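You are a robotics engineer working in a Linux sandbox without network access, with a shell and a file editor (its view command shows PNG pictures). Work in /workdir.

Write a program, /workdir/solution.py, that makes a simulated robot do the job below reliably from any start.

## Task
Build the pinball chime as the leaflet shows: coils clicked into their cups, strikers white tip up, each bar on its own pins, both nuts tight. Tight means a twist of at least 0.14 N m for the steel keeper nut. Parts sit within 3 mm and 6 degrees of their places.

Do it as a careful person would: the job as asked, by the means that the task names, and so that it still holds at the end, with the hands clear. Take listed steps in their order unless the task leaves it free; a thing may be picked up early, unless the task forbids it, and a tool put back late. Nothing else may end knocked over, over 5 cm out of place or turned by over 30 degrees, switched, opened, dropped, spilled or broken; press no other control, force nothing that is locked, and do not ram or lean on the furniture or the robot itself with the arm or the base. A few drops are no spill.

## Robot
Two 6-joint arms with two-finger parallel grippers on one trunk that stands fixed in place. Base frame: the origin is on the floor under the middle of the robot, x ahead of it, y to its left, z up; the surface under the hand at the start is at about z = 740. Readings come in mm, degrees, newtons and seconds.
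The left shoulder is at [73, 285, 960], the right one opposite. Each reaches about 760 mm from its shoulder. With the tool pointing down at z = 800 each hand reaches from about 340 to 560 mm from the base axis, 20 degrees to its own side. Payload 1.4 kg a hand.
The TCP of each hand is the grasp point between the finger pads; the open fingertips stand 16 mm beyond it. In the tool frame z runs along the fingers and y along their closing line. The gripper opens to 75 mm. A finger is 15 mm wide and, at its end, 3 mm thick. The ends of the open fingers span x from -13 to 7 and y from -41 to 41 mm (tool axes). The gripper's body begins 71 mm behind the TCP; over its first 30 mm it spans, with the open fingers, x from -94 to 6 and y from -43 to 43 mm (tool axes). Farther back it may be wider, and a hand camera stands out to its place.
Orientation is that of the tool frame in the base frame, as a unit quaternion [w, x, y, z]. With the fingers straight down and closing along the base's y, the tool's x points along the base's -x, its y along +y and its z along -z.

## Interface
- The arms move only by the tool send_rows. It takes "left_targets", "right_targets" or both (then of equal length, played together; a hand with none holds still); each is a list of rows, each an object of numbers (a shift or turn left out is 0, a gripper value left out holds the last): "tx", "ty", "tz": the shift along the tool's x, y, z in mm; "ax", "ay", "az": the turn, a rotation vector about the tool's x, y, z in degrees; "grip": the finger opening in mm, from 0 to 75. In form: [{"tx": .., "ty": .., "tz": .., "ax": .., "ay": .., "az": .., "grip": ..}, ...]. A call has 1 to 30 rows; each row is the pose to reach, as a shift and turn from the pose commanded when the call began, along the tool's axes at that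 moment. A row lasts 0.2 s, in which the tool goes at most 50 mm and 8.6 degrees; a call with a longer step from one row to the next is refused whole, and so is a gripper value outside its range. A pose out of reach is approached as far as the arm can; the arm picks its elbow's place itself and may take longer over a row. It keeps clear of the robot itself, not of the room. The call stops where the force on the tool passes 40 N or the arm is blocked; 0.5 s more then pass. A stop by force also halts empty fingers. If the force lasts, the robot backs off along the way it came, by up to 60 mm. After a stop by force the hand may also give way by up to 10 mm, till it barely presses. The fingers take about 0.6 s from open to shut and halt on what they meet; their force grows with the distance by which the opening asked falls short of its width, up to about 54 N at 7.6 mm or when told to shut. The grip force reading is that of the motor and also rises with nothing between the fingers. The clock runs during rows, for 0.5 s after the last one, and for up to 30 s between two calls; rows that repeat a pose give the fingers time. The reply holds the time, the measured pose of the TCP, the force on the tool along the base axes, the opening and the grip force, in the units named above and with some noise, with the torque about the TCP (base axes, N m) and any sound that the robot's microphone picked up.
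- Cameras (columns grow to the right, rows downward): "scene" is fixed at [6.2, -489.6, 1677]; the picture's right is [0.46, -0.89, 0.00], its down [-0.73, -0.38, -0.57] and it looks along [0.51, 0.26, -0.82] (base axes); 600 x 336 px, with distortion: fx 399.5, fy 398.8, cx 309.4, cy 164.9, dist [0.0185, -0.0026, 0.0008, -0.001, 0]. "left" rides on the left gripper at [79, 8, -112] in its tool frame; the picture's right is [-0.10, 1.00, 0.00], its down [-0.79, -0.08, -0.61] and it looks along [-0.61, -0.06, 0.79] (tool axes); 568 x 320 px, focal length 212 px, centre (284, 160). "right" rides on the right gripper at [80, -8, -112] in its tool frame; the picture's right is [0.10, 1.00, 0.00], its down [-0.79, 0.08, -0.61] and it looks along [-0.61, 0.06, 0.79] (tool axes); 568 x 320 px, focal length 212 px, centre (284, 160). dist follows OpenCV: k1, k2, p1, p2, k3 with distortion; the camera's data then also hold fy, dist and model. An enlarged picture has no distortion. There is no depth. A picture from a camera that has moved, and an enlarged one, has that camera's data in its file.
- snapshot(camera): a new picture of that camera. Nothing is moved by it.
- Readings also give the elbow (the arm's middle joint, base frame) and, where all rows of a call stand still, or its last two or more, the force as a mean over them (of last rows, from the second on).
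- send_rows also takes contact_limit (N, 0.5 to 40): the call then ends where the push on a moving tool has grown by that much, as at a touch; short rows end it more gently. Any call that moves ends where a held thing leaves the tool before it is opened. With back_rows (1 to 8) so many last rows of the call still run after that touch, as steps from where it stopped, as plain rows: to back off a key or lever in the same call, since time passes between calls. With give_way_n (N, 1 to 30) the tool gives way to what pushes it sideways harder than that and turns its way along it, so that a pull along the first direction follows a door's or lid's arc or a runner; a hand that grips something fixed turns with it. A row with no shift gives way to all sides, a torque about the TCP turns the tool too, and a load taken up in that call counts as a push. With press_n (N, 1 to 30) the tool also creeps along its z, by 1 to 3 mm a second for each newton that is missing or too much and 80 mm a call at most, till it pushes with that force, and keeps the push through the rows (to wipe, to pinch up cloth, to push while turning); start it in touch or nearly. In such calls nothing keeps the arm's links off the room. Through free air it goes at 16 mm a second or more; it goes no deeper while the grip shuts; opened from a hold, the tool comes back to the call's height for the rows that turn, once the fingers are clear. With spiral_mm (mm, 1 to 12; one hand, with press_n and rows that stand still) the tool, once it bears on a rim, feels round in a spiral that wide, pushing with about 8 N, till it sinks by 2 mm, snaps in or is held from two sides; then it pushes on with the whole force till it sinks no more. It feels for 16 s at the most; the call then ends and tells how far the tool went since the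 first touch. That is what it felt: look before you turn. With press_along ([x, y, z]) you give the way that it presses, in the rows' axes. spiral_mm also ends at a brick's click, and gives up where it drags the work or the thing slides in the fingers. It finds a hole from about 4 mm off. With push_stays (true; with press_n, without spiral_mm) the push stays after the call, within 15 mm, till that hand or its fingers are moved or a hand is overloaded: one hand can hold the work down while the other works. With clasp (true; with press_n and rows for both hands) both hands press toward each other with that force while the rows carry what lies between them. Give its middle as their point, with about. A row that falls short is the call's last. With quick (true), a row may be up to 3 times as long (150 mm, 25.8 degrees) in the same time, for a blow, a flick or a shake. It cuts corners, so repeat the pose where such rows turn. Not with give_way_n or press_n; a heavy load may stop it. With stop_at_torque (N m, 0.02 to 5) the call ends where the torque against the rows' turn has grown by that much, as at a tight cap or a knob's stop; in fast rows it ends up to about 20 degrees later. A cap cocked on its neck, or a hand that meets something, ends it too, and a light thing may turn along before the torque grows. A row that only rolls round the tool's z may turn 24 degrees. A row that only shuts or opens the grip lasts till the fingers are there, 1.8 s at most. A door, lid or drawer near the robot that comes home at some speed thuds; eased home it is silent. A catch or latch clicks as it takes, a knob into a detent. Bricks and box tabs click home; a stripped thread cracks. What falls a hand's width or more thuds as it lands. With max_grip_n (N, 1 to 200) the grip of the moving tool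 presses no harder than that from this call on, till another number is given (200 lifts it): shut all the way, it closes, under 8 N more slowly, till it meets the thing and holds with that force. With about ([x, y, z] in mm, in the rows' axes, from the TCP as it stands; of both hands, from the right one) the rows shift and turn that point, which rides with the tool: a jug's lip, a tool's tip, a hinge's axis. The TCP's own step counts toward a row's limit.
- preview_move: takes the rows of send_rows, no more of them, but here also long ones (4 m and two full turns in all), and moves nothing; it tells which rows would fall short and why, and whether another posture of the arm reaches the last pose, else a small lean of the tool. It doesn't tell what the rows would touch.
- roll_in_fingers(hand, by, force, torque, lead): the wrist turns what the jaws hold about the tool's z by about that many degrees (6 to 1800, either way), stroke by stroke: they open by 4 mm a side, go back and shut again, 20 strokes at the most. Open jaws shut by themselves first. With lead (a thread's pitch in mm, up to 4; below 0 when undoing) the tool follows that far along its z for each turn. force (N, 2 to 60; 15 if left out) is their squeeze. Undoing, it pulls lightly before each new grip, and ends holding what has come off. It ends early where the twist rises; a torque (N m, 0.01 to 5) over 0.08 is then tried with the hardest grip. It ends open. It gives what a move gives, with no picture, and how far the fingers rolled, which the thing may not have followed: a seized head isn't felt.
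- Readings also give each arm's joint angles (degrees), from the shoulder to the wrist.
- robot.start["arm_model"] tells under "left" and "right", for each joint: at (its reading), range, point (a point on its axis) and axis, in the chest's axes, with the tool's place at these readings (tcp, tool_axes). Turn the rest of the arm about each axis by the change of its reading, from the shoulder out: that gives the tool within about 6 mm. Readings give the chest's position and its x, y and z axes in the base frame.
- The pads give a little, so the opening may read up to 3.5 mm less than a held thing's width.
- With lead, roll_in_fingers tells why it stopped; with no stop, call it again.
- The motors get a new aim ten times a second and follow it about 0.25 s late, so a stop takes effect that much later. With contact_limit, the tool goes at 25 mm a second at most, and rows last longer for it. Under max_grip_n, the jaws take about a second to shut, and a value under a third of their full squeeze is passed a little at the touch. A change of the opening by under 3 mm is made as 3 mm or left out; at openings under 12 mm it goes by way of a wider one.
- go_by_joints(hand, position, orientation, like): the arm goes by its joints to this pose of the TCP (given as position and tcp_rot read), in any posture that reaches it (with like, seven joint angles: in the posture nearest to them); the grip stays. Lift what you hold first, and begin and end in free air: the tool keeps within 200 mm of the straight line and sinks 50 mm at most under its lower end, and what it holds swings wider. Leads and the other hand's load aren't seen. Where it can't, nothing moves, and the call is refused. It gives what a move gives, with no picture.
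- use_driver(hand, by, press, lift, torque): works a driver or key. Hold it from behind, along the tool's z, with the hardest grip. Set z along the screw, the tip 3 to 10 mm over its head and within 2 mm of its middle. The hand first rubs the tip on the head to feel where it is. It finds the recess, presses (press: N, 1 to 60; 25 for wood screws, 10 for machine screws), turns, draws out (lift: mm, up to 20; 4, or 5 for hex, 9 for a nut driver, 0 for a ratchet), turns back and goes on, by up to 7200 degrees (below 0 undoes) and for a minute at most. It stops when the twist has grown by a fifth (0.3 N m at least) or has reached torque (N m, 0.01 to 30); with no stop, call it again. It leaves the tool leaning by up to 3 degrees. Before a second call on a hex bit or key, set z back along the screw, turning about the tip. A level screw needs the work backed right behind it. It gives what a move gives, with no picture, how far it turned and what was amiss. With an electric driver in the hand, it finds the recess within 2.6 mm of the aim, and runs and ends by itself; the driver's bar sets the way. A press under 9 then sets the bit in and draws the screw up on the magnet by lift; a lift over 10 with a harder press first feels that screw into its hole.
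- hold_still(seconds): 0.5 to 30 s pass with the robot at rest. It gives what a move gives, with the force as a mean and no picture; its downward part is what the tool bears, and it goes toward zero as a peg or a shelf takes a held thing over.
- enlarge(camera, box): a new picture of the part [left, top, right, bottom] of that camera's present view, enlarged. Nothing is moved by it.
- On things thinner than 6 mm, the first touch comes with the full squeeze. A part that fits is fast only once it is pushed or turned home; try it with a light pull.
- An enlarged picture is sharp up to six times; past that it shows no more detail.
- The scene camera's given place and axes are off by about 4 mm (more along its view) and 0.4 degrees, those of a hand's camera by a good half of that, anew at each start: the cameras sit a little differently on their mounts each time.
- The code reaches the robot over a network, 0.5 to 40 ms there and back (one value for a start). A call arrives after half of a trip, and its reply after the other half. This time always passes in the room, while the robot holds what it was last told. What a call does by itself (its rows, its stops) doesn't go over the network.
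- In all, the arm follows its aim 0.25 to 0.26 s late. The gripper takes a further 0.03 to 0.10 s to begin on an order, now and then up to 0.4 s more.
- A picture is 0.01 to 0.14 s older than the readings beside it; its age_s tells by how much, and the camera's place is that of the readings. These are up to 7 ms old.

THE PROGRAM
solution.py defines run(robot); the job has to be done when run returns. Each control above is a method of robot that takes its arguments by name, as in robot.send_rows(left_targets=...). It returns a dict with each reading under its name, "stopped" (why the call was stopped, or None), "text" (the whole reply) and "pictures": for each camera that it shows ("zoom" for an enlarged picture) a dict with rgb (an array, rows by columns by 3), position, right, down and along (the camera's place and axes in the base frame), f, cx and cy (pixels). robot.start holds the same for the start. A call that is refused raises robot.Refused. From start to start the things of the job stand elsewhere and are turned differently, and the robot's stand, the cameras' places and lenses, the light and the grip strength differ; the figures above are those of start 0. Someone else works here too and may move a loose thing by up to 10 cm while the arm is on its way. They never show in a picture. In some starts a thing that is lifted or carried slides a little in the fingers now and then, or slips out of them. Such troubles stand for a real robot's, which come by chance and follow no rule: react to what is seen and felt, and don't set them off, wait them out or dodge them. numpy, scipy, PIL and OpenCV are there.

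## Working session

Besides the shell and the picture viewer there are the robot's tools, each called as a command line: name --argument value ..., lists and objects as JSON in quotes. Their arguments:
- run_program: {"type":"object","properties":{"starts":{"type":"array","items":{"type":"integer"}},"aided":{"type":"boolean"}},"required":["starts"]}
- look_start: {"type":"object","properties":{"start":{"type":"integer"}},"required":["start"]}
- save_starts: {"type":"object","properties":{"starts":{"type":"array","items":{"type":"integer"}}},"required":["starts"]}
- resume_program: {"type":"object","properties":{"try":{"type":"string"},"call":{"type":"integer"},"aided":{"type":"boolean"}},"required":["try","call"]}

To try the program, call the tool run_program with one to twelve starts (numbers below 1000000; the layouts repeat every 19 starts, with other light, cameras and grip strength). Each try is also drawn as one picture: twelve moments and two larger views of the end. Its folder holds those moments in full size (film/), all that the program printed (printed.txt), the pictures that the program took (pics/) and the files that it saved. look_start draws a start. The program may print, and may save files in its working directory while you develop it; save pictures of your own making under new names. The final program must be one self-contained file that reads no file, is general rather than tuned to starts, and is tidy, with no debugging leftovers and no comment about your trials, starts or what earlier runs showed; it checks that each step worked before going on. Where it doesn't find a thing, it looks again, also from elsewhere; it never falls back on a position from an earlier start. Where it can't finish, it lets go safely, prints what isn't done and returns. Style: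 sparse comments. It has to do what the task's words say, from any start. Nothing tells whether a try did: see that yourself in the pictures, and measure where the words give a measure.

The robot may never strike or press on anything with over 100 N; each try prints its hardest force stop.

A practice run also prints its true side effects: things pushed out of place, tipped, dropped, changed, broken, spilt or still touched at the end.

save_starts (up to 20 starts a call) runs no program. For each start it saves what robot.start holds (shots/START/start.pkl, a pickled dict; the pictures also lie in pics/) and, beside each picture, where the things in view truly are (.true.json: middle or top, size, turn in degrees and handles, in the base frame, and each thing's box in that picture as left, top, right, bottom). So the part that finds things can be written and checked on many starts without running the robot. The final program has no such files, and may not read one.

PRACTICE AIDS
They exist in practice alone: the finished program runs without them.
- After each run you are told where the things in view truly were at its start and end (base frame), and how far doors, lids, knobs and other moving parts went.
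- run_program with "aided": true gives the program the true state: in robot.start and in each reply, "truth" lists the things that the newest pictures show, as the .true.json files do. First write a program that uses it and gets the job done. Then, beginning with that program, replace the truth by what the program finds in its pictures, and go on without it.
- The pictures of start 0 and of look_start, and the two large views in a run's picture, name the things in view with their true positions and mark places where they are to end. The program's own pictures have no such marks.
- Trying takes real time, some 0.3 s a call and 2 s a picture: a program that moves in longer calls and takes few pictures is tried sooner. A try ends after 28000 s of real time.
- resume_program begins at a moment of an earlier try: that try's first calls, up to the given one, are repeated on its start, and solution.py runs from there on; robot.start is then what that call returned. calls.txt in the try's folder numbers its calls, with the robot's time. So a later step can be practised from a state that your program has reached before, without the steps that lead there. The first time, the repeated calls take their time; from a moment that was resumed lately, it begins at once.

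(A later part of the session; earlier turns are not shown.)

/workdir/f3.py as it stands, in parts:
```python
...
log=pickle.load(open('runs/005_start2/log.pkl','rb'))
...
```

View /workdir/start0/pics/000_scene.png

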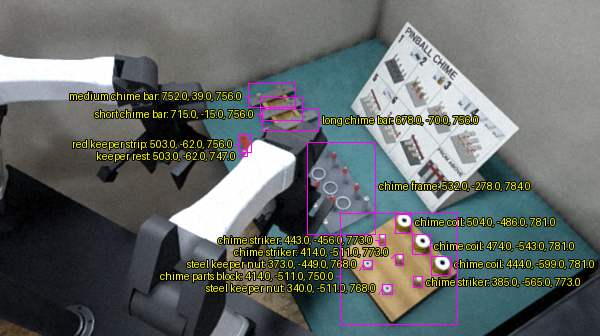

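```bash
cd /workdir; ls runs runs/006_start2 runs/006_start2/pics | head -80; cat runs/006_start2/printed.txt | cut -c1-260 | head -90; cat lay.py; python3 lay.py
```

```text
runs:
002_start0
003_start2
004_start2
005_start2
006_start2

runs/006_start2:
calls.txt
film
film.png
pics
printed.txt
solution.py

runs/006_start2/pics:
000_left.json
000_left.png
000_right.json
000_right.png
000_scene.json
000_scene.png
002_zoom.json
002_zoom.png
003_zoom.json
003_zoom.png
004_left.json
004_left.png
005_zoom.json
005_zoom.png
006_zoom.json
006_zoom.png
007_left.json
007_left.png
009_zoom.json
009_zoom.png
010_zoom.json
010_zoom.png
013_zoom.json
013_zoom.png
014_zoom.json
014_zoom.png
016_zoom.json
016_zoom.png
017_zoom.json
017_zoom.png
019_zoom.json
019_zoom.png
020_zoom.json
020_zoom.png
025_zoom.json
025_zoom.png
026_zoom.json
026_zoom.png
034_zoom.json
034_zoom.png
035_zoom.json
035_zoom.png
046_zoom.json
046_zoom.png
047_zoom.json
047_zoom.png
052_zoom.json
052_zoom.png
053_zoom.json
053_zoom.png
061_zoom.json
061_zoom.png
062_zoom.json
062_zoom.png
073_zoom.json
073_zoom.png
074_zoom.json
074_zoom.png
079_zoom.json
079_zoom.png
080_zoom.json
080_zoom.png
088_zoom.json
088_zoom.png
True [-0.74  1.3   2.26  0.   -0.   -0.  ]
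see 0.92 737 innov [ 4.96  5.06  3.24  1.97 -0.   -2.68] -> [498.21 108.68 739.96] [  0.06  -0.04 -78.55] err [-0.51  0.19  0.11  1.37 -0.82  1.76] sp [0.07 0.13 0.18 0.09 0.07 0.06]
see 0.9 805 innov [ 2.63 -1.79  0.09 -0.1  -0.16 -0.22] -> [497.47 107.11 740.02] [ -0.1   -0.06 -79.  ] err [-0.65  0.2   0.1   1.42 -0.81  1.38] sp [0.09 0.09 0.16 0.08 0.07 0.05]
see 0.92 804 innov [-2.85  2.01  0.96  0.34  0.11  0.18] -> [498.46 110.35 740.52] [  0.12  -0.1  -79.27] err [-0.7   0.31 -0.    1.49 -0.92  0.88] sp [0.07 0.1  0.14 0.08 0.07 0.05]
see 0.87 723 innov [ 1.32 -0.6   0.22  0.05  0.38  0.03] -> [496.89 108.35 740.32] [  0.25   0.06 -78.89] err [-0.66  0.13  0.37  1.35 -0.97  1.33] sp [0.07 0.15 0.14 0.08 0.07 0.06]
see 0.91 833 innov [-0.96  1.53 -0.12 -0.03 -0.25  0.11] -> [497.83 109.31 740.05] [  0.01  -0.07 -78.83] err [-0.62  0.18  0.31  1.42 -0.99  1.32] sp [0.06 0.11 0.15 0.09 0.07 0.05]
see 0.89 695 innov [-0.63 -3.88 -1.56 -0.18 -0.02 -0.06] -> [495.16 108.71 739.19] [ -0.09   0.01 -78.49] err [-0.55  0.19  0.1   1.57 -0.95  1.79] sp [0.1  0.1  0.11 0.07 0.05 0.04]
see 0.9 690 innov [ 0.96 -1.98 -4.89 -0.48  0.03 -0.23] -> [493.12 107.41 736.47] [ -0.34   0.1  -78.71] err [-0.55 -0.36  0.61  1.33 -0.95  1.8 ] sp [0.1  0.1  0.1  0.07 0.05 0.05]
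before [-94.42 -29.77  40.87] [-8.3  0.8 29.2]
  down 0 [-95.02 -30.88  39.24] [-9.1  0.9 28.1]
  down 1 [-95.34 -30.92  38.54] [-7.6  1.5 28.8]
  down 2 [-95.31 -31.21  37.85] [-8.3  1.5 29.7]
  down 3 [-95.06 -31.55  37.47] [-10.5   1.6  29.7]
  down 4 [-95.58 -31.26  37.38] [-12.5   2.3  30. ]
  down 5 [-94.96 -31.61  37.36] [-10.1   1.8  30.1]
  down 6 [-95.16 -31.51  37.17] [-8.5  0.4 31.3]
  down 7 [-94.97 -31.54  37.07] [-9.2  2.  31.1]
  down 8 [-94.95 -31.56  36.88] [-10.4   0.4  32.6]
see 0.89 692 innov [-0.54 -1.96 -4.84 -0.55  0.21  0.02] -> [491.58 107.35 734.8 ] [ -0.46   0.23 -78.66] err [-0.54 -1.02  1.08  1.09 -0.95  1.84] sp [0.1  0.1  0.11 0.07 0.06 0.05]
touch 0 1.4142576176689232 [-94.57 -29.96  35.09] [-10.4   0.4  32.6]
see 0.22 685 innov [-0.65  2.45 -0.67  1.38  0.47 -0.08] -> [494.23 107.63 735.84] [  0.89  -0.53 -78.45] err [-0.48 -1.25  1.12  1.19 -1.05  2.23] sp [0.13 0.21 0.15 0.16 0.1  0.07]
see 0.24 656 innov [-0.35  3.72 -0.64  0.73  1.05 -0.05] -> [496.83 107.75 736.6 ] [  1.88  -0.34 -78.08] err [-0.41 -1.58  1.47  1.2  -1.29  2.77] sp [0.14 0.21 0.15 0.17 0.1  0.08]
before [-95.51 -38.13  30.56] [-3.9  1.4 14.2]
  down 0 [-95.36 -38.29  30.45] [-3.9  2.2 15. ]
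  down 1 [-95.46 -38.27  30.25] [-4.3  1.5 16.8]
  down 2 [-95.35 -38.29  30.16] [-4.5  1.5 15.9]
  down 3 [-95.26 -38.3   30.16] [-5.   1.3 17.9]
  down 4 [-95.7  -38.1   30.06] [-5.2  1.5 19.9]
  down 5 [-95.44 -38.28  29.95] [-6.   1.5 19.4]
  down 6 [-95.46 -38.17  29.87] [-6.3  1.8 21. ]
  down 7 [-95.51 -38.18  29.66] [-7.8  1.6 21.7]
  down 8 [-95.67 -38.12  29.67] [-6.8  2.4 21.5]
see 0.22 648 innov [-0.35  2.63 -1.    0.2   0.51  0.34] -> [499.35 108.66 735.68] [  2.39  -0.06 -77.74] err [-0.41 -1.58  1.47  1.2  -1.29  2.77] sp [0.14 0.22 0.15 0.18 0.1  0.08]
touch 15 13.206294977202884 [-95.83 -40.08  23.97] [-6.8  2.4 21.5]
see 0.22 714 innov [ 0.18 -2.02  2.26 -1.26 -0.66  0.58] -> [497.09 107.19 738.83] [  0.66  -0.04 -76.83] err [-0.32 -1.79  1.7   1.14 -1.34  3.29] sp [0.13 0.24 0.12 0.17 0.09 0.09]
see 0.25 663 innov [ 1.51  1.48 -1.43 -0.69  0.09  1.17] -> [499.08 105.56 738.49] [  0.11   0.27 -75.54] err [-0.27 -1.96  1.83  1.04 -1.35  3.48] sp [0.17 0.31 0.15 0.18 0.09 0.08]
before [-96.88 -33.97  30.27] [-2.4  1.5  8.6]
  down 0 [-96.87 -33.97  30.17] [-2.   0.8  8.8]
  down 1 [-96.88 -33.96  29.87] [-3.3  0.7 13.4]
  down 2 [-96.89 -33.96  29.97] [-3.1  0.7 11.7]
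  down 3 [-96.88 -33.96  29.87] [-3.3  0.8 12.6]
  down 4 [-96.87 -33.85  29.78] [-5.3  1.8 14. ]
  down 5 [-96.96 -33.82  29.68] [-4.9  1.7 14.7]
  down 6 [-96.96 -33.86  29.44] [-5.3  0.8 16. ]
  down 7 [-96.96 -33.86  29.44] [-6.7  2.2 16.5]
  down 8 [-97.   -33.83  29.34] [-7.3  1.5 16.9]
see 0.24 652 innov [-1.1  -1.45 -0.   -0.34  0.11  0.07] -> [497.88 105.84 739.32] [ -0.09   0.4  -75.42] err [-0.24 -2.05  1.86  0.95 -1.35  3.57] sp [0.19 0.37 0.16 0.2  0.09 0.09]
touch 30 30.942488246866844 [-96.   -32.43  22.97] [-7.3  1.5 16.9]
see 0.4 675 innov [ 0.46  0.09  5.11  0.88  0.27 -1.62] -> [498.3  105.1  742.71] [  0.66   0.11 -77.08] err [-0.26 -1.64  1.55  0.99 -1.46  3.49] sp [0.14 0.11 0.22 0.11 0.1  0.05]
   #99 t=70.2 send_rows left {} p=[445.9, 191.2, 797.3] F=[0.2, 0.6, 1.2] M=[0.04, 0.04, 0.03] w=0.0 gf=0.0 stopped in row 1 (left hand): the arm was blocked (hand on something outside); the commanded pose is now the measured one ['stops so far: 1', 'stopped i
   #100 t=71.1 send_rows left {} p=[451.6, 190.7, 793.2] F=[0.9, -1.9, 15.7] M=[0.38, -1.14, 0.13] w=0.0 gf=0.7 None ['stops so far: 1']
   #101 t=72.0 send_rows left {} p=[451.4, 191.0, 790.9] F=[-9.7, -0.1, 25.7] M=[0.56, -2.01, 0.17] w=0.0 gf=0.8 None ['stops so far: 1']
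   #102 t=73.0 send_rows left {} p=[449.5, 191.4, 786.7] F=[-10.8, -0.2, 34.3] M=[0.68, -2.68, 0.26] w=0.4 gf=1.1 None ['stops so far: 1']
see 0.88 671 innov [-1.11 -2.54 -5.04 -0.58 -0.68 -0.17] -> [495.57 105.85 738.62] [ -0.2   -0.12 -77.19] err [-0.26 -1.89  1.77  0.93 -1.41  3.58] sp [0.1  0.09 0.14 0.08 0.07 0.04]
before [-91.79 -33.87  57.98] [-10.8  -0.2  34.3]
   #105 t=74.2 send_rows left {} p=[443.2, 191.3, 800.2] F=[0.4, 0.4, 0.2] M=[-0.03, 0.07, 0.01] w=0.0 gf=0.1 stopped in row 1 (left hand): the arm was blocked (hand on something outside); the commanded pose is now the measured one ['stops so far: 2', 'stopped
  down 0 [-93.09 -40.12  71.47] [0.4 0.4 0.2]
   #106 t=75.0 send_rows left {} p=[450.9, 189.2, 797.1] F=[-1.3, 0.3, 4.6] M=[0.06, -0.31, 0.03] w=0.0 gf=0.1 None ['stops so far: 2']
  down 1 [-89.41 -33.15  68.3 ] [-1.3  0.3  4.6]
   #107 t=75.7 send_rows left {} p=[451.0, 189.6, 797.0] F=[-2.2, -0.1, 4.1] M=[0.1, -0.33, 0.0] w=0.0 gf=0.0 None ['stops so far: 2']
  down 2 [-89.76 -32.92  68.21] [-2.2 -0.1  4.1]
   #108 t=76.5 send_rows left {} p=[451.5, 189.8, 796.9] F=[1.1, 0.0, 5.1] M=[0.09, -0.43, 0.01] w=0.0 gf=0.7 None ['stops so far: 2']
  down 3 [-89.86 -32.41  68.11] [1.1 0.  5.1]
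   #109 t=77.2 send_rows left {} p=[451.4, 189.5, 796.6] F=[0.2, -0.6, 5.2] M=[0.14, -0.46, 0.04] w=0.0 gf=0.4 None ['stops so far: 2']
  down 4 [-89.55 -32.57  67.81] [ 0.2 -0.6  5.2]
   #110 t=77.9 send_rows left {} p=[451.4, 189.8, 796.4] F=[-4.0, 0.1, 6.2] M=[0.14, -0.43, 0.0] w=0.0 gf=0.0 None ['stops so far: 2']
  down 5 [-89.85 -32.53  67.61] [-4.   0.1  6.2]
   #111 t=78.7 send_rows left {} p=[451.9, 189.6, 796.2] F=[-0.9, -0.5, 5.9] M=[0.11, -0.51, 0.03] w=0.0 gf=0.2 None ['stops so far: 2']
  down 6 [-89.55 -32.08  67.41] [-0.9 -0.5  5.9]
   #112 t=79.4 send_rows left {} p=[451.9, 189.5, 796.0] F=[-2.7, -1.3, 7.5] M=[0.16, -0.53, 0.03] w=0.0 gf=0.1 None ['stops so far: 2']
  down 7 [-89.45 -32.1   67.21] [-2.7 -1.3  7.5]
   #113 t=80.2 send_rows left {} p=[452.0, 189.6, 796.0] F=[-2.3, 0.2, 7.8] M=[0.17, -0.59, 0.05] w=0.0 gf=0.5 None ['stops so far: 2']
  down 8 [-89.53 -31.98  67.2 ] [-2.3  0.2  7.8]
see 0.35 679 innov [ 0.76  1.89  2.61  0.37  1.33 -0.06] -> [497.96 105.03 740.94] [  0.77   0.6  -77.44] err [-0.33 -1.65  1.48  0.97 -1.62  3.28] sp [0.14 0.11 0.22 0.11 0.1  0.05]
touch -10 -11.044861397421418 [-91.73 -33.56  56.7 ] [-2.3  0.2  7.8]
   #116 t=81.7 send_rows left {} p=[450.4, 190.4, 871.7] F=[-1.9, -0.1, -1.8] M=[-0.03, -0.02, -0.02] w=0.0 gf=0.0 None ['stops so far: 2']
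   #117 t=82.6 send_rows left {} p=[442.3, 148.2, 866.4] F=[2.2, -0.4, 0.4] M=[-0.01, 0.05, -0.07] w=30.0 gf=0.1 None ['stops so far: 2']
see 0.92 723 innov [ 1.79 -2.37  8.1   0.31 -1.94  0.03] -> [491.11 104.85 745.16] [ -0.36  -0.66 -77.36] err [-0.32 -1.97  2.83  0.49 -1.52  3.34] sp [0.07 0.11 0.16 0.09 0.06 0.05]
   #120 t=83.8 send_rows left {} p=[440.7, 149.0, 795.4] F=[1.5, -0.9, 1.2] M=[0.0, -0.01, -0.08] w=30.0 gf=0.1 None ['stops so far: 2']
see 0.9 590 innov [ 0.02 -1.42  0.08 -0.01 -0.01 -0.18] -> [488.97 105.28 743.38] [ -0.37  -0.35 -77.54] err [-0.33 -1.72  2.79  0.55 -1.42  3.33] sp [0.08 0.11 0.12 0.08 0.06 0.05]
   #123 t=84.7 send_rows left {} p=[438.4, 149.2, 792.0] F=[0.8, -0.1, 0.9] M=[0.04, 0.01, 0.03] w=30.0 gf=0.1 None ['stops so far: 2']
   #124 t=85.4 send_rows left {} p=[436.6, 149.2, 791.1] F=[0.8, -0.7, -0.1] M=[0.03, 0.02, -0.02] w=30.0 gf=0.0 None ['stops so far: 2']
   #125 t=86.2 send_rows left {} p=[437.9, 148.1, 790.8] F=[4.8, -1.7, -1.6] M=[0.0, 0.05, 0.0] w=30.0 gf=0.1 None ['stops so far: 2']
   #126 t=86.9 send_rows left {} p=[437.4, 148.0, 790.3] F=[1.2, -1.0, -0.6] M=[-0.04, -0.01, -0.03] w=30.0 gf=0.1 None ['stops so far: 2']
   #127 t=87.7 send_rows left {} p=[436.4, 148.0, 791.6] F=[-0.5, 0.2, -0.6] M=[-0.02, -0.01, 0.0] w=30.0 gf=0.0 None ['stops so far: 2']
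   #128 t=88.4 send_rows left {} p=[438.0, 148.1, 793.1] F=[-0.7, 0.1, 0.2] M=[-0.02, -0.02, 0.01] w=30.0 gf=0.0 None ['stops so far: 2']
   #129 t=90.8 send_rows left {'max_grip_n': 30} p=[438.4, 150.1, 792.1] F=[0.1, 1.0, 0.6] M=[0.07, 0.02, 0.04] w=12.1 gf=28.2 None ['stops so far: 2']
w 12.1
   #130 t=91.6 send_rows left {} p=[437.8, 149.2, 792.4] F=[2.6, -1.2, 0.0] M=[-0.02, 0.05, -0.02] w=12.1 gf=28.7 None ['stops so far: 2']
  pull 0 [424.11 149.73 795.24] [ 2.6 -1.2  0. ]
import json,pickle,numpy as np
for i in range(19):
    s=pickle.load(open(f'shots/{i}/start.pkl','rb'))
    th={}
    for c in ['scene','left','right']:
        for t in json.load(open(f'shots/{i}/pics/000_{c}.true.json'))['things']:
            th[(t['name'],tuple(t['centre']))]=t
    print(i,'cam',s['pictures']['scene']['position'],s['pictures']['scene']['along'],s['pictures']['scene']['f'],'L',s['left_position'],'R',s['right_position'],s['chest position'])
    print('   ',' | '.join(f"{k[0].replace('chime ','').replace('steel keeper ','')} {[int(x) for x in k[1]]} {int(t['yaw'])}" for k,t in sorted(th.items()) if not any(w in k[0] for w in ('coil','striker','nut'))))
    if i<1: print(s.keys())
0 cam [   6.2 -489.6 1677. ] [ 0.5059  0.2645 -0.821 ] 399.5 L [273.4, -1.0, 963.5] R [260.9, -295.7, 962.4] [0.1, -0.2, 959.9]
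    frame [532, -278, 784] -123 | parts block [414, -511, 750] -118 | keeper rest [503, -62, 747] -34 | long bar [678, -70, 756] -124 | medium bar [752, 39, 756] -124 | red keeper strip [503, -62, 756] -124 | short bar [715, -15, 756] -124
dict_keys(['stopped', 'text', 'time_s', 'left_position', 'left_tcp_rot', 'left_wrist_force', 'left_torque', 'left_grip_width', 'left_grip_force', 'left_joint angles', 'left_elbow', 'right_position', 'right_tcp_rot', 'right_wrist_force', 'right_torque', 'right_grip_width', 'right_grip_force', 'right_joint angles', 'right_elbow', 'chest position', 'chest axes', 'pictures', 'arm_model'])
1 cam [ 243.4 -679.8 1656.9] [ 0.2078  0.6674 -0.7151] 452.4 L [256.8, 88.6, 1013.3] R [259.5, -467.9, 1014.8] [0.0, -0.0, 959.9]
    bar rest [444, 349, 747] -97 | frame [466, 74, 784] -78 | keeper rest [297, 202, 747] 12 | long bar [436, 284, 756] -97 | medium bar [453, 415, 756] -97 | red keeper strip [297, 202, 756] -78 | short bar [444, 349, 756] -97
2 cam [ 182.  -553.6 1698.3] [ 0.2343  0.5814 -0.7791] 452.4 L [307.3, 127.1, 962.7] R [267.9, -457.1, 960.1] [-0.0, 0.1, 960.0]
    bar rest [432, 384, 747] -48 | frame [502, 109, 784] -78 | parts block [556, -156, 750] -77 | keeper rest [332, 238, 747] 12 | long bar [476, 335, 756] -48 | medium bar [388, 433, 756] -48 | red keeper strip [332, 238, 756] -78 | short bar [432, 384, 756] -48
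3 cam [ 250.4 -645.8 1667.5] [ 0.2126  0.6618 -0.7189] 452.4 L [303.6, 136.3, 998.8] R [268.1, -455.7, 959.9] [-0.0, 0.2, 959.9]
    bar rest [541, 415, 747] -69 | frame [502, 109, 784] -78 | keeper rest [343, 300, 747] 6 | long bar [565, 353, 756] -69 | medium bar [517, 476, 756] -69 | red keeper strip [343, 300, 756] -84 | short bar [541, 415, 756] -69
4 cam [  250.6 -1030.5  1776.6] [ 0.1648  0.767  -0.6201] 452.4 L [352.3, 178.8, 962.3] R [264.9, -457.0, 960.3] [0.0, 0.1, 960.0]
    bar rest [534, 410, 747] -54 | frame [502, 109, 784] -78 | keeper rest [340, 301, 747] 17 | long bar [573, 357, 756] -54 | medium bar [495, 464, 756] -54 | red keeper strip [340, 301, 756] -73 | short bar [534, 410, 756] -54
5 cam [ -48.1    6.2 2213.3] [ 0.3575  0.0855 -0.93  ] 452.4 L [353.9, 176.4, 962.3] R [265.8, -459.8, 960.9] [-0.1, 0.1, 959.9]
    bar rest [459, 416, 747] -55 | frame [487, 80, 784] -95 | parts block [536, -159, 750] -78 | keeper rest [333, 240, 747] 6 | long bar [497, 362, 756] -55 | medium bar [420, 470, 756] -55 | red keeper strip [333, 240, 756] -84 | short bar [459, 416, 756] -55
6 cam [ 388.7 -778.4 1543.3] [ 0.0893  0.7801 -0.6192] 452.4 L [344.8, 193.0, 962.4] R [265.4, -456.1, 1011.0] [0.1, 0.0, 960.0]
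    bar rest [530, 409, 747] -55 | frame [493, 93, 784] -83 | keeper rest [329, 250, 747] 9 | long bar [568, 355, 756] -55 | medium bar [492, 463, 756] -55 | red keeper strip [329, 250, 756] -81 | short bar [530, 409, 756] -55
7 cam [ 119.6   96.7 1898.5] [ 0.292  -0.1033 -0.9508] 452.4 L [351.8, 178.1, 962.5] R [266.4, -459.5, 960.9] [0.0, -0.0, 960.1]
    bar rest [456, 393, 747] -100 | frame [495, 105, 784] -65 | parts block [546, -165, 750] -89 | keeper rest [332, 238, 747] 12 | long bar [446, 328, 756] -100 | medium bar [467, 458, 756] -100 | red keeper strip [332, 238, 756] -78 | short bar [456, 393, 756] -100
8 cam [ 246.8 -945.8 1652.8] [ 0.1809  0.7803 -0.5986] 452.4 L [289.7, 167.9, 1013.5] R [300.4, -145.7, 996.9] [-0.0, 0.2, 960.1]
    bar rest [472, 388, 747] -114 | frame [502, 103, 784] -80 | parts block [542, -160, 750] -85 | keeper rest [332, 238, 747] 12 | long bar [446, 328, 756] -114 | medium bar [499, 449, 756] -114 | red keeper strip [332, 238, 756] -78 | short bar [472, 388, 756] -114
9 cam [ 300.1 -680.7 1660.3] [ 0.1409  0.6753 -0.724 ] 440.2 L [310.2, 125.4, 963.0] R [259.3, -466.9, 962.0] [-0.0, 0.0, 960.0]
    bar rest [485, 391, 747] -66 | frame [466, 74, 784] -78 | parts block [530, -188, 750] -99 | keeper rest [292, 229, 747] 2 | long bar [512, 331, 756] -66 | medium bar [458, 451, 756] -66 | red keeper strip [292, 229, 756] -88 | short bar [485, 391, 756] -66
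10 cam [ -11.4   52.6 2222.2] [ 0.306   0.0176 -0.9519] 452.4 L [311.5, 119.2, 961.7] R [242.2, -489.0, 961.9] [0.2, -0.1, 959.9]
    bar rest [439, 348, 747] -96 | frame [421, 25, 784] -75 | parts block [477, -230, 750] -82 | keeper rest [262, 167, 747] 12 | long bar [432, 282, 756] -96 | medium bar [445, 414, 756] -96 | red keeper strip [262, 167, 756] -78 | short bar [439, 348, 756] -96
11 cam [   70.3 -1292.9  2057.4] [ 0.206   0.7281 -0.6538] 452.4 L [253.1, 102.1, 1017.6] R [267.0, -452.6, 989.8] [0.2, -0.0, 960.1]
    frame [502, 109, 784] -78 | keeper rest [332, 238, 747] 12 | long bar [459, 327, 756] -100 | medium bar [481, 457, 756] -100 | red keeper strip [332, 238, 756] -78 | short bar [470, 392, 756] -100
12 cam [ 160.5 -612.4 1676.7] [ 0.2348  0.5338 -0.8124] 322.6 L [256.6, 91.1, 1022.8] R [252.6, -476.8, 960.3] [0.0, 0.1, 959.9]
    bar rest [472, 360, 747] -59 | frame [466, 74, 784] -78 | parts block [498, -211, 750] -104 | keeper rest [292, 232, 747] 7 | long bar [507, 303, 756] -59 | medium bar [438, 416, 756] -59 | red keeper strip [292, 232, 756] -83 | short bar [472, 360, 756] -59
13 cam [2.4080e+02 9.0000e-01 1.9377e+03] [ 0.2222 -0.0028 -0.975 ] 452.4 L [341.8, 194.6, 962.5] R [265.3, -457.9, 960.9] [0.1, 0.0, 959.9]
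    bar rest [488, 412, 747] -96 | frame [481, 88, 784] -85 | keeper rest [332, 238, 747] 12 | long bar [481, 347, 756] -96 | medium bar [495, 478, 756] -96 | red keeper strip [332, 238, 756] -78 | short bar [488, 412, 756] -96
14 cam [  224.9 -1013.7  1792.9] [ 0.166   0.7582 -0.6305] 452.4 L [301.1, 143.7, 962.6] R [268.1, -457.4, 961.1] [-0.2, -0.0, 960.0]
    bar rest [474, 382, 747] -66 | frame [502, 109, 784] -78 | parts block [568, -150, 750] -90 | keeper rest [332, 238, 747] 12 | long bar [501, 322, 756] -66 | medium bar [446, 442, 756] -66 | red keeper strip [332, 238, 756] -78 | short bar [474, 382, 756] -66
15 cam [   7.    75.2 1861.3] [ 0.4151  0.048  -0.9085] 452.4 L [292.4, 160.9, 994.6] R [263.6, -456.6, 1000.5] [-0.0, 0.0, 959.9]
    bar rest [458, 398, 747] -91 | frame [483, 88, 784] -83 | keeper rest [332, 238, 747] 12 | long bar [457, 332, 756] -91 | medium bar [460, 464, 756] -91 | red keeper strip [332, 238, 756] -78 | short bar [458, 398, 756] -91
16 cam [  17.8 -747.9 1853. ] [ 0.3407  0.5819 -0.7384] 452.4 L [316.2, 104.3, 962.8] R [286.9, -170.6, 1000.0] [0.2, 0.1, 960.0]
    bar rest [385, 379, 747] -64 | frame [466, 66, 784] -82 | parts block [561, -198, 750] -95 | keeper rest [297, 202, 747] 12 | long bar [414, 320, 756] -64 | medium bar [356, 439, 756] -64 | red keeper strip [297, 202, 756] -78 | short bar [385, 379, 756] -64
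17 cam [ 194.4 -537.6 1745.9] [ 0.2299  0.5769 -0.7838] 451.4 L [308.0, 126.9, 962.5] R [268.7, -456.9, 1015.1] [0.0, -0.1, 960.0]
    bar rest [464, 427, 747] -77 | frame [495, 98, 784] -79 | parts block [536, -160, 750] -78 | keeper rest [326, 254, 747] 8 | long bar [479, 363, 756] -77 | medium bar [450, 491, 756] -77 | red keeper strip [326, 254, 756] -82 | short bar [464, 427, 756] -77
18 cam [ 327.6 -471.6 1682.3] [ 0.1311  0.5352 -0.8345] 380.3 L [256.1, 92.4, 1024.9] R [339.4, -200.9, 962.4] [-0.0, -0.2, 959.9]
    frame [466, 74, 784] -78 | parts block [501, -195, 750] -78 | keeper rest [297, 214, 747] 6 | long bar [523, 298, 756] -56 | medium bar [450, 409, 756] -56 | red keeper strip [297, 214, 756] -84 | short bar [486, 354, 756] -56
```

```bash
cd /workdir; cat mont.py; ls tmp | head -50; ls runs/003_start2/pics | head -40; python3 mont.py tmp/m.png 3 1 shots/2/pics/000_scene.png shots/5/pics/000_scene.png shots/11/pics/000_scene.png runs/006_start2/pics/007_left.png runs/006_start2/pics/034_zoom.png runs/006_start2/pics/035_zoom.png runs/006_start2/pics/046_zoom.png runs/006_start2/pics/047_zoom.png runs/006_start2/pics/004_left.png
```

```text
import sys
from PIL import Image, ImageDraw
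def mont(files, out, cols=2, scale=1.0, label=True):
    ims=[Image.open(f).convert('RGB') for f in files]
    ims=[i.resize((int(i.width*scale),int(i.height*scale)),Image.LANCZOS) for i in ims]
    w=max(i.width for i in ims); h=max(i.height for i in ims)
    rows=(len(ims)+cols-1)//cols
    M=Image.new('RGB',(w*cols,h*rows))
    d=ImageDraw.Draw(M)
    for k,i in enumerate(ims):
        M.paste(i,((k%cols)*w,(k//cols)*h))
        if label: d.text(((k%cols)*w+3,(k//cols)*h+3),'/'.join(files[k].split('/')[-3:]).replace('/pics',''),fill=(255,255,0))
    M.save(out)
if __name__=='__main__':
    mont(sys.argv[4:],sys.argv[1],int(sys.argv[2]),float(sys.argv[3]))
a.png
b.png
cal1.pkl
m00.png
m01.png
m02.png
m03.png
m04.png
m05.png
m06.png
m07.png
m08.png
m09.png
m10.png
m11.png
m12.png
m13.png
m14.png
m15.png
m16.png
m17.png
m18.png
m19.png
m20.png
m21.png
m22.png
m23.png
m24.png
m25.png
m26.png
m27.png
m28.png
m29.png
m30.png
000_left.json
000_left.png
000_right.json
000_right.png
000_scene.json
000_scene.png
002_left.json
002_left.png
003_zoom.json
003_zoom.png
053_right.json
053_right.png
054_scene.json
054_scene.png
```

View /workdir/tmp/m.png

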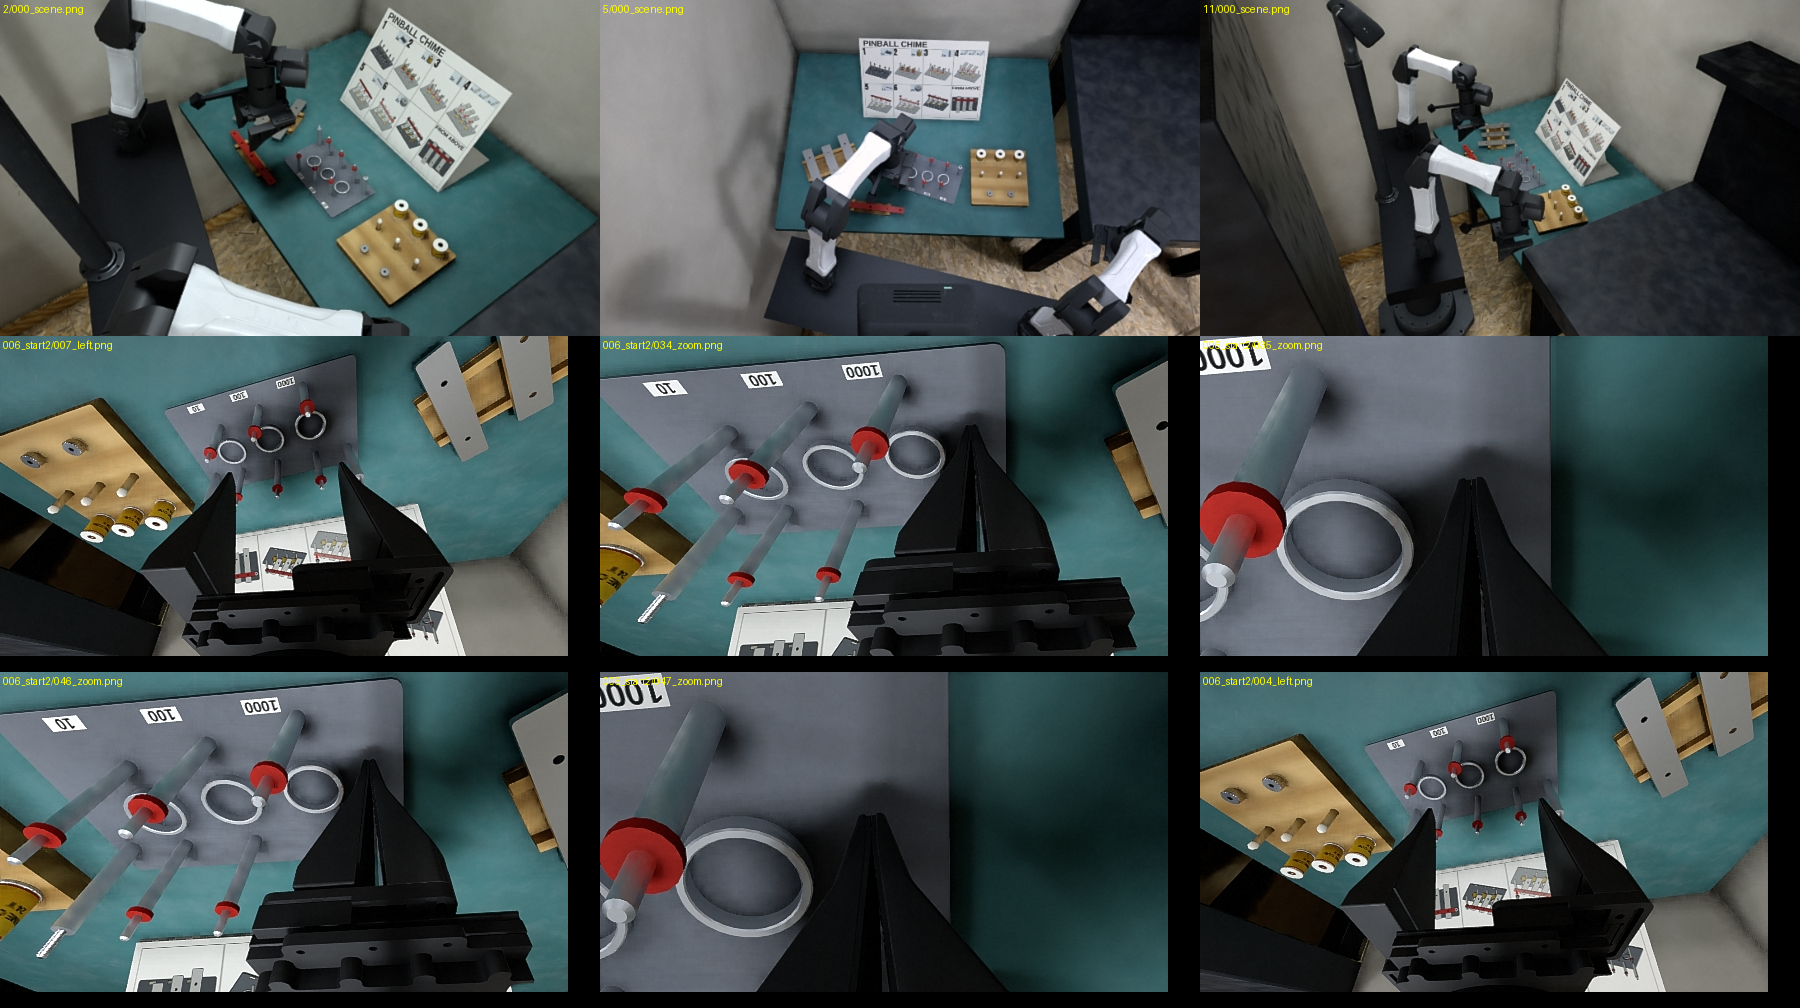

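```bash
cd /workdir; python3 -c "
import json
for t in json.load(open('shots/2/pics/000_scene.true.json'))['things']: print(t)
"; ls tmp; cat mos.py; cat f3.py; python3 - <<'E'
import pickle
l=pickle.load(open('/workdir/runs/004_start2/log.pkl','rb'))
print(type(l),len(l))
for i,x in enumerate(l): print(i,{k:(v if isinstance(v,(str,tuple,int,float)) else type(v).__name__) for k,v in x.items()} if isinstance(x,dict) else type(x))
E
```

```text
{'name': 'chime frame', 'centre': [502.0, 109.0, 784.0], 'size': [230.0, 140.0, 88.0], 'yaw': -78.0, 'tilt': 0, 'foot_top_z': [740.0, 827.0], 'box': [284, 125, 375, 218]}
{'name': 'chime striker', 'centre': [542.0, -95.0, 773.0], 'size': [11.0, 11.0, 56.0], 'yaw': -77.0, 'tilt': 0, 'foot_top_z': [745.0, 801.0], 'box': [375, 218, 383, 231]}
{'name': 'long chime bar', 'centre': [476.0, 335.0, 756.0], 'size': [32.0, 170.0, 4.0], 'yaw': -48.0, 'tilt': 0, 'foot_top_z': [754.0, 758.0], 'box': [271, 99, 307, 140]}
{'name': 'chime striker', 'centre': [556.0, -156.0, 773.0], 'size': [11.0, 11.0, 56.0], 'yaw': -77.0, 'tilt': 0, 'foot_top_z': [745.0, 801.0], 'box': [393, 237, 400, 251]}
{'name': 'medium chime bar', 'centre': [388.0, 433.0, 756.0], 'size': [32.0, 150.0, 4.0], 'yaw': -48.0, 'tilt': 0, 'foot_top_z': [754.0, 758.0]}
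{'name': 'chime striker', 'centre': [569.0, -216.0, 773.0], 'size': [11.0, 11.0, 56.0], 'yaw': -77.0, 'tilt': 0, 'foot_top_z': [745.0, 801.0], 'box': [412, 258, 420, 271]}
{'name': 'short chime bar', 'centre': [432.0, 384.0, 756.0], 'size': [32.0, 130.0, 4.0], 'yaw': -48.0, 'tilt': 0, 'foot_top_z': [754.0, 758.0], 'box': [253, 116, 270, 125]}
{'name': 'red keeper strip', 'centre': [332.0, 238.0, 756.0], 'size': [224.0, 20.0, 5.0], 'yaw': -78.0, 'tilt': 0, 'foot_top_z': [754.0, 759.0], 'box': [229, 130, 276, 186]}
{'name': 'chime coil', 'centre': [608.0, -78.0, 781.0], 'size': [32.0, 32.0, 40.0], 'yaw': -77.0, 'tilt': 0, 'foot_top_z': [761.0, 801.0], 'box': [393, 199, 408, 220]}
{'name': 'chime coil', 'centre': [622.0, -141.0, 781.0], 'size': [32.0, 32.0, 40.0], 'yaw': -77.0, 'tilt': 0, 'foot_top_z': [761.0, 801.0], 'box': [411, 218, 427, 239]}
{'name': 'chime coil', 'centre': [636.0, -203.0, 781.0], 'size': [32.0, 32.0, 40.0], 'yaw': -77.0, 'tilt': 0, 'foot_top_z': [761.0, 801.0], 'box': [430, 238, 448, 260]}
{'name': 'steel keeper nut', 'centre': [485.0, -136.0, 768.0], 'size': [20.0, 20.0, 14.0], 'yaw': -77.0, 'tilt': 0, 'foot_top_z': [761.0, 775.0], 'box': [360, 245, 369, 254]}
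{'name': 'steel keeper nut', 'centre': [500.0, -204.0, 768.0], 'size': [20.0, 20.0, 14.0], 'yaw': -77.0, 'tilt': 0, 'foot_top_z': [761.0, 775.0], 'box': [379, 268, 389, 278]}
{'name': 'keeper rest', 'centre': [332.0, 238.0, 747.0], 'size': [40.0, 132.0, 14.0], 'yaw': 12.0, 'tilt': 0, 'foot_top_z': [740.0, 754.0], 'box': [234, 139, 271, 179]}
{'name': 'chime bar rest', 'centre': [432.0, 384.0, 747.0], 'size': [190.0, 82.0, 14.0], 'yaw': -48.0, 'tilt': 0, 'foot_top_z': [740.0, 754.0], 'box': [253, 112, 304, 134]}
{'name': 'chime parts block', 'centre': [556.0, -156.0, 750.0], 'size': [190.0, 200.0, 21.0], 'yaw': -77.0, 'tilt': 0, 'foot_top_z': [740.0, 761.0], 'box': [337, 203, 456, 308]}
a.png
b.png
cal1.pkl
m.png
m00.png
m01.png
m02.png
m03.png
m04.png
m05.png
m06.png
m07.png
m08.png
m09.png
m10.png
m11.png
m12.png
m13.png
m14.png
m15.png
m16.png
m17.png
m18.png
m19.png
m20.png
m21.png
m22.png
m23.png
m24.png
m25.png
m26.png
m27.png
m28.png
m29.png
m30.png
import pickle,numpy as np,cv2,sys
def mosaic(pics,S=3):
    b=pics[0];H,W=b['rgb'].shape[:2]
    M=cv2.resize(b['rgb'],(W*S,H*S),interpolation=cv2.INTER_CUBIC)
    F,CX,CY=b['f']*S,b['cx']*S,b['cy']*S
    for p in pics[1:]:
        k=F/p['f']
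        A=np.array([[k,0,CX-k*p['cx']+0.5*k-0.5],[0,k,CY-k*p['cy']+0.5*k-0.5]])
        cv2.warpAffine(p['rgb'],A,(W*S,H*S),M,flags=cv2.INTER_LINEAR,borderMode=cv2.BORDER_TRANSPARENT)
    return dict(b,rgb=M,f=F,cx=CX,cy=CY)
if __name__=='__main__':
    log=pickle.load(open('runs/004_start2/log.pkl','rb'))
    for i,l in enumerate(log):
        m=mosaic(l['pics'])
        cv2.imwrite(f'tmp/m{i:02d}.png',m['rgb'][...,::-1])
        print(i,l['tag'],l['hand'],l['r'][l['hand']+'_position'])
    print([(p['f'],p['cx'],p['cy'],p['rgb'].shape) for p in log[0]['pics']])
from dev import *
from scipy.optimize import least_squares
log=pickle.load(open('runs/005_start2/log.pkl','rb'))
MN={'left':nudge(np.eye(4),[79.5,7.7,-111.9,-28.46,-31.37,91.78]),'right':nudge(np.eye(4),[79.5,-7.7,-111.9,-30.58,-27.73,81.1])}
def build(g,w):
    s=Shape()
    for k in (-1,1):
        def P(x,u,z): return (x,k*(w/2+u),z)
        s.line(P(g['x0'],g['u0'],13),P(g['x0'],g['u1'],-5),(0,k,0),DARK,step=1.5)
        s.line(P(g['x1'],g['u2'],-12),P(g['x1'],g['u3'],-45),(0,k,0),DARK,step=3)
        s.line(P(g['x0'],1.0,g['zt']),P(g['x0'],1.6,g['zt']),(0,0,1),DARK,step=.15,weight=3)
        if w>40:
            s.line(P(g['xa'],0,5),P(g['xb'],0,-10),(0,-k,0),DARK,step=2)
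            s.line(P(g['xb'],0,-10),P(g['xc'],0,-30),(0,-k,0),DARK,step=3)
    return s
g=dict(x0=5.9,x1=5.3,u0=2.6,u1=6,u2=9,u3=23,zt=16,xa=-14,xb=-24,xc=-39)
cases=[(l['hand'],l['r'][l['hand']+'_grip_width'],View([Picture(p) for p in l['pics']])) for l in log[3:]]
off={'left':np.array([0,1.3,0.]),'right':np.zeros(3)}
for h in off:
    f=Fit([c[2] for c in cases if c[0]==h][0],build(g,75),inv(MN[h]),(3,3,3,.01,.01,.01),4);off[h]=gap(inv(MN[h]),f.T)[:3];print(h,off[h],f.score)
keys=list(g)
for it in range(6):
    obs=[]
    for h,w,v in cases:
        T=inv(MN[h])@pose(off[h]);sh=build(g,w)
        k,P,X,n,tone,wt=v.visible(sh,T);o,st,gr=v.find_edges(X,n,tone,max(3*.6**it,.8))
        j=(st*np.exp(-.5*(o/max(2*.6**it,.4))**2)).argmax(1);a=o[np.arange(len(j)),j];ok=st[np.arange(len(j)),j]>.5
        obs.append((h,w,k[ok],n[ok],(np.sum(n*X[:,:2],1)/X[:,2]+a/X[:,2])[ok]))
    x0=np.r_[[g[k] for k in keys],off['left'],off['right']]
    def res(x):
        gg=dict(zip(keys,x));oo={'left':x[-6:-3],'right':x[-3:]};out=[]
        for h,w,k,n,t in obs:
            X=apply(inv(MN[h])@pose(oo[h]),build(gg,w).marks[k,:3]);out.append((np.sum(n*X[:,:2],1)/X[:,2]-t)*X[:,2])
        return np.r_[np.concatenate(out),(x-x0)*.03,(gg['zt']-16)*9,(gg['x0']-5.9)*9]
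    r=least_squares(res,x0,loss='soft_l1',f_scale=.2);g=dict(zip(keys,r.x));off={'left':r.x[-6:-3],'right':r.x[-3:]}
print({k:round(float(v),2) for k,v in g.items()},off,np.std(r.fun))
tile([draw(v,[(build(g,w),inv(MN[h])@pose(off[h]))]) for h,w,v in cases],'tmp/a.png')
for h in off:
    A=[]
    for i in range(19):
        s=pickle.load(open(f'shots/{i}/start.pkl','rb'))
        f=Fit(View([Picture(s['pictures'][h])]),build(g,75),inv(MN[h]),(3,3,3,.01,.01,.01),5);A.append(np.r_[gap(inv(MN[h]),f.T)[:3],f.score])
    A=np.array(A);print(h,A.T,A[A[:,3]>.6].mean(0),A[A[:,3]>.6].std(0))
<class 'list'> 31
0 {'hand': 'left', 'tag': 'frame', 'pics': 'list', 'r': 'dict'}
1 {'hand': 'left', 'tag': 'frame', 'pics': 'list', 'r': 'dict'}
2 {'hand': 'left', 'tag': 'frame', 'pics': 'list', 'r': 'dict'}
3 {'hand': 'left', 'tag': 'frame', 'pics': 'list', 'r': 'dict'}
4 {'hand': 'left', 'tag': 'frame', 'pics': 'list', 'r': 'dict'}
5 {'hand': 'left', 'tag': 'frame', 'pics': 'list', 'r': 'dict'}
6 {'hand': 'left', 'tag': 'frame', 'pics': 'list', 'r': 'dict'}
7 {'hand': 'left', 'tag': 'frame', 'pics': 'list', 'r': 'dict'}
8 {'hand': 'left', 'tag': 'bars', 'pics': 'list', 'r': 'dict'}
9 {'hand': 'left', 'tag': 'bars', 'pics': 'list', 'r': 'dict'}
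10 {'hand': 'left', 'tag': 'bars', 'pics': 'list', 'r': 'dict'}
11 {'hand': 'left', 'tag': 'bars', 'pics': 'list', 'r': 'dict'}
12 {'hand': 'left', 'tag': 'bars', 'pics': 'list', 'r': 'dict'}
13 {'hand': 'left', 'tag': 'bars', 'pics': 'list', 'r': 'dict'}
14 {'hand': 'right', 'tag': 'block', 'pics': 'list', 'r': 'dict'}
15 {'hand': 'right', 'tag': 'block', 'pics': 'list', 'r': 'dict'}
16 {'hand': 'right', 'tag': 'block', 'pics': 'list', 'r': 'dict'}
17 {'hand': 'right', 'tag': 'block', 'pics': 'list', 'r': 'dict'}
18 {'hand': 'right', 'tag': 'block', 'pics': 'list', 'r': 'dict'}
19 {'hand': 'left', 'tag': 'fing', 'pics': 'list', 'r': 'dict'}
20 {'hand': 'right', 'tag': 'fing', 'pics': 'list', 'r': 'dict'}
21 {'hand': 'left', 'tag': 'fing', 'pics': 'list', 'r': 'dict'}
22 {'hand': 'right', 'tag': 'fing', 'pics': 'list', 'r': 'dict'}
23 {'hand': 'left', 'tag': 'fing', 'pics': 'list', 'r': 'dict'}
24 {'hand': 'right', 'tag': 'fing', 'pics': 'list', 'r': 'dict'}
25 {'hand': 'left', 'tag': 'fing', 'pics': 'list', 'r': 'dict'}
26 {'hand': 'right', 'tag': 'fing', 'pics': 'list', 'r': 'dict'}
27 {'hand': 'left', 'tag': 'fing', 'pics': 'list', 'r': 'dict'}
28 {'hand': 'right', 'tag': 'fing', 'pics': 'list', 'r': 'dict'}
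29 {'hand': 'left', 'tag': 'fing', 'pics': 'list', 'r': 'dict'}
30 {'hand': 'right', 'tag': 'fing', 'pics': 'list', 'r': 'dict'}
```

```bash
cd /workdir; python3 mont.py tmp/m.png 2 0.56 tmp/m08.png tmp/m10.png tmp/m12.png tmp/m15.png
```

```text
(no output)
```

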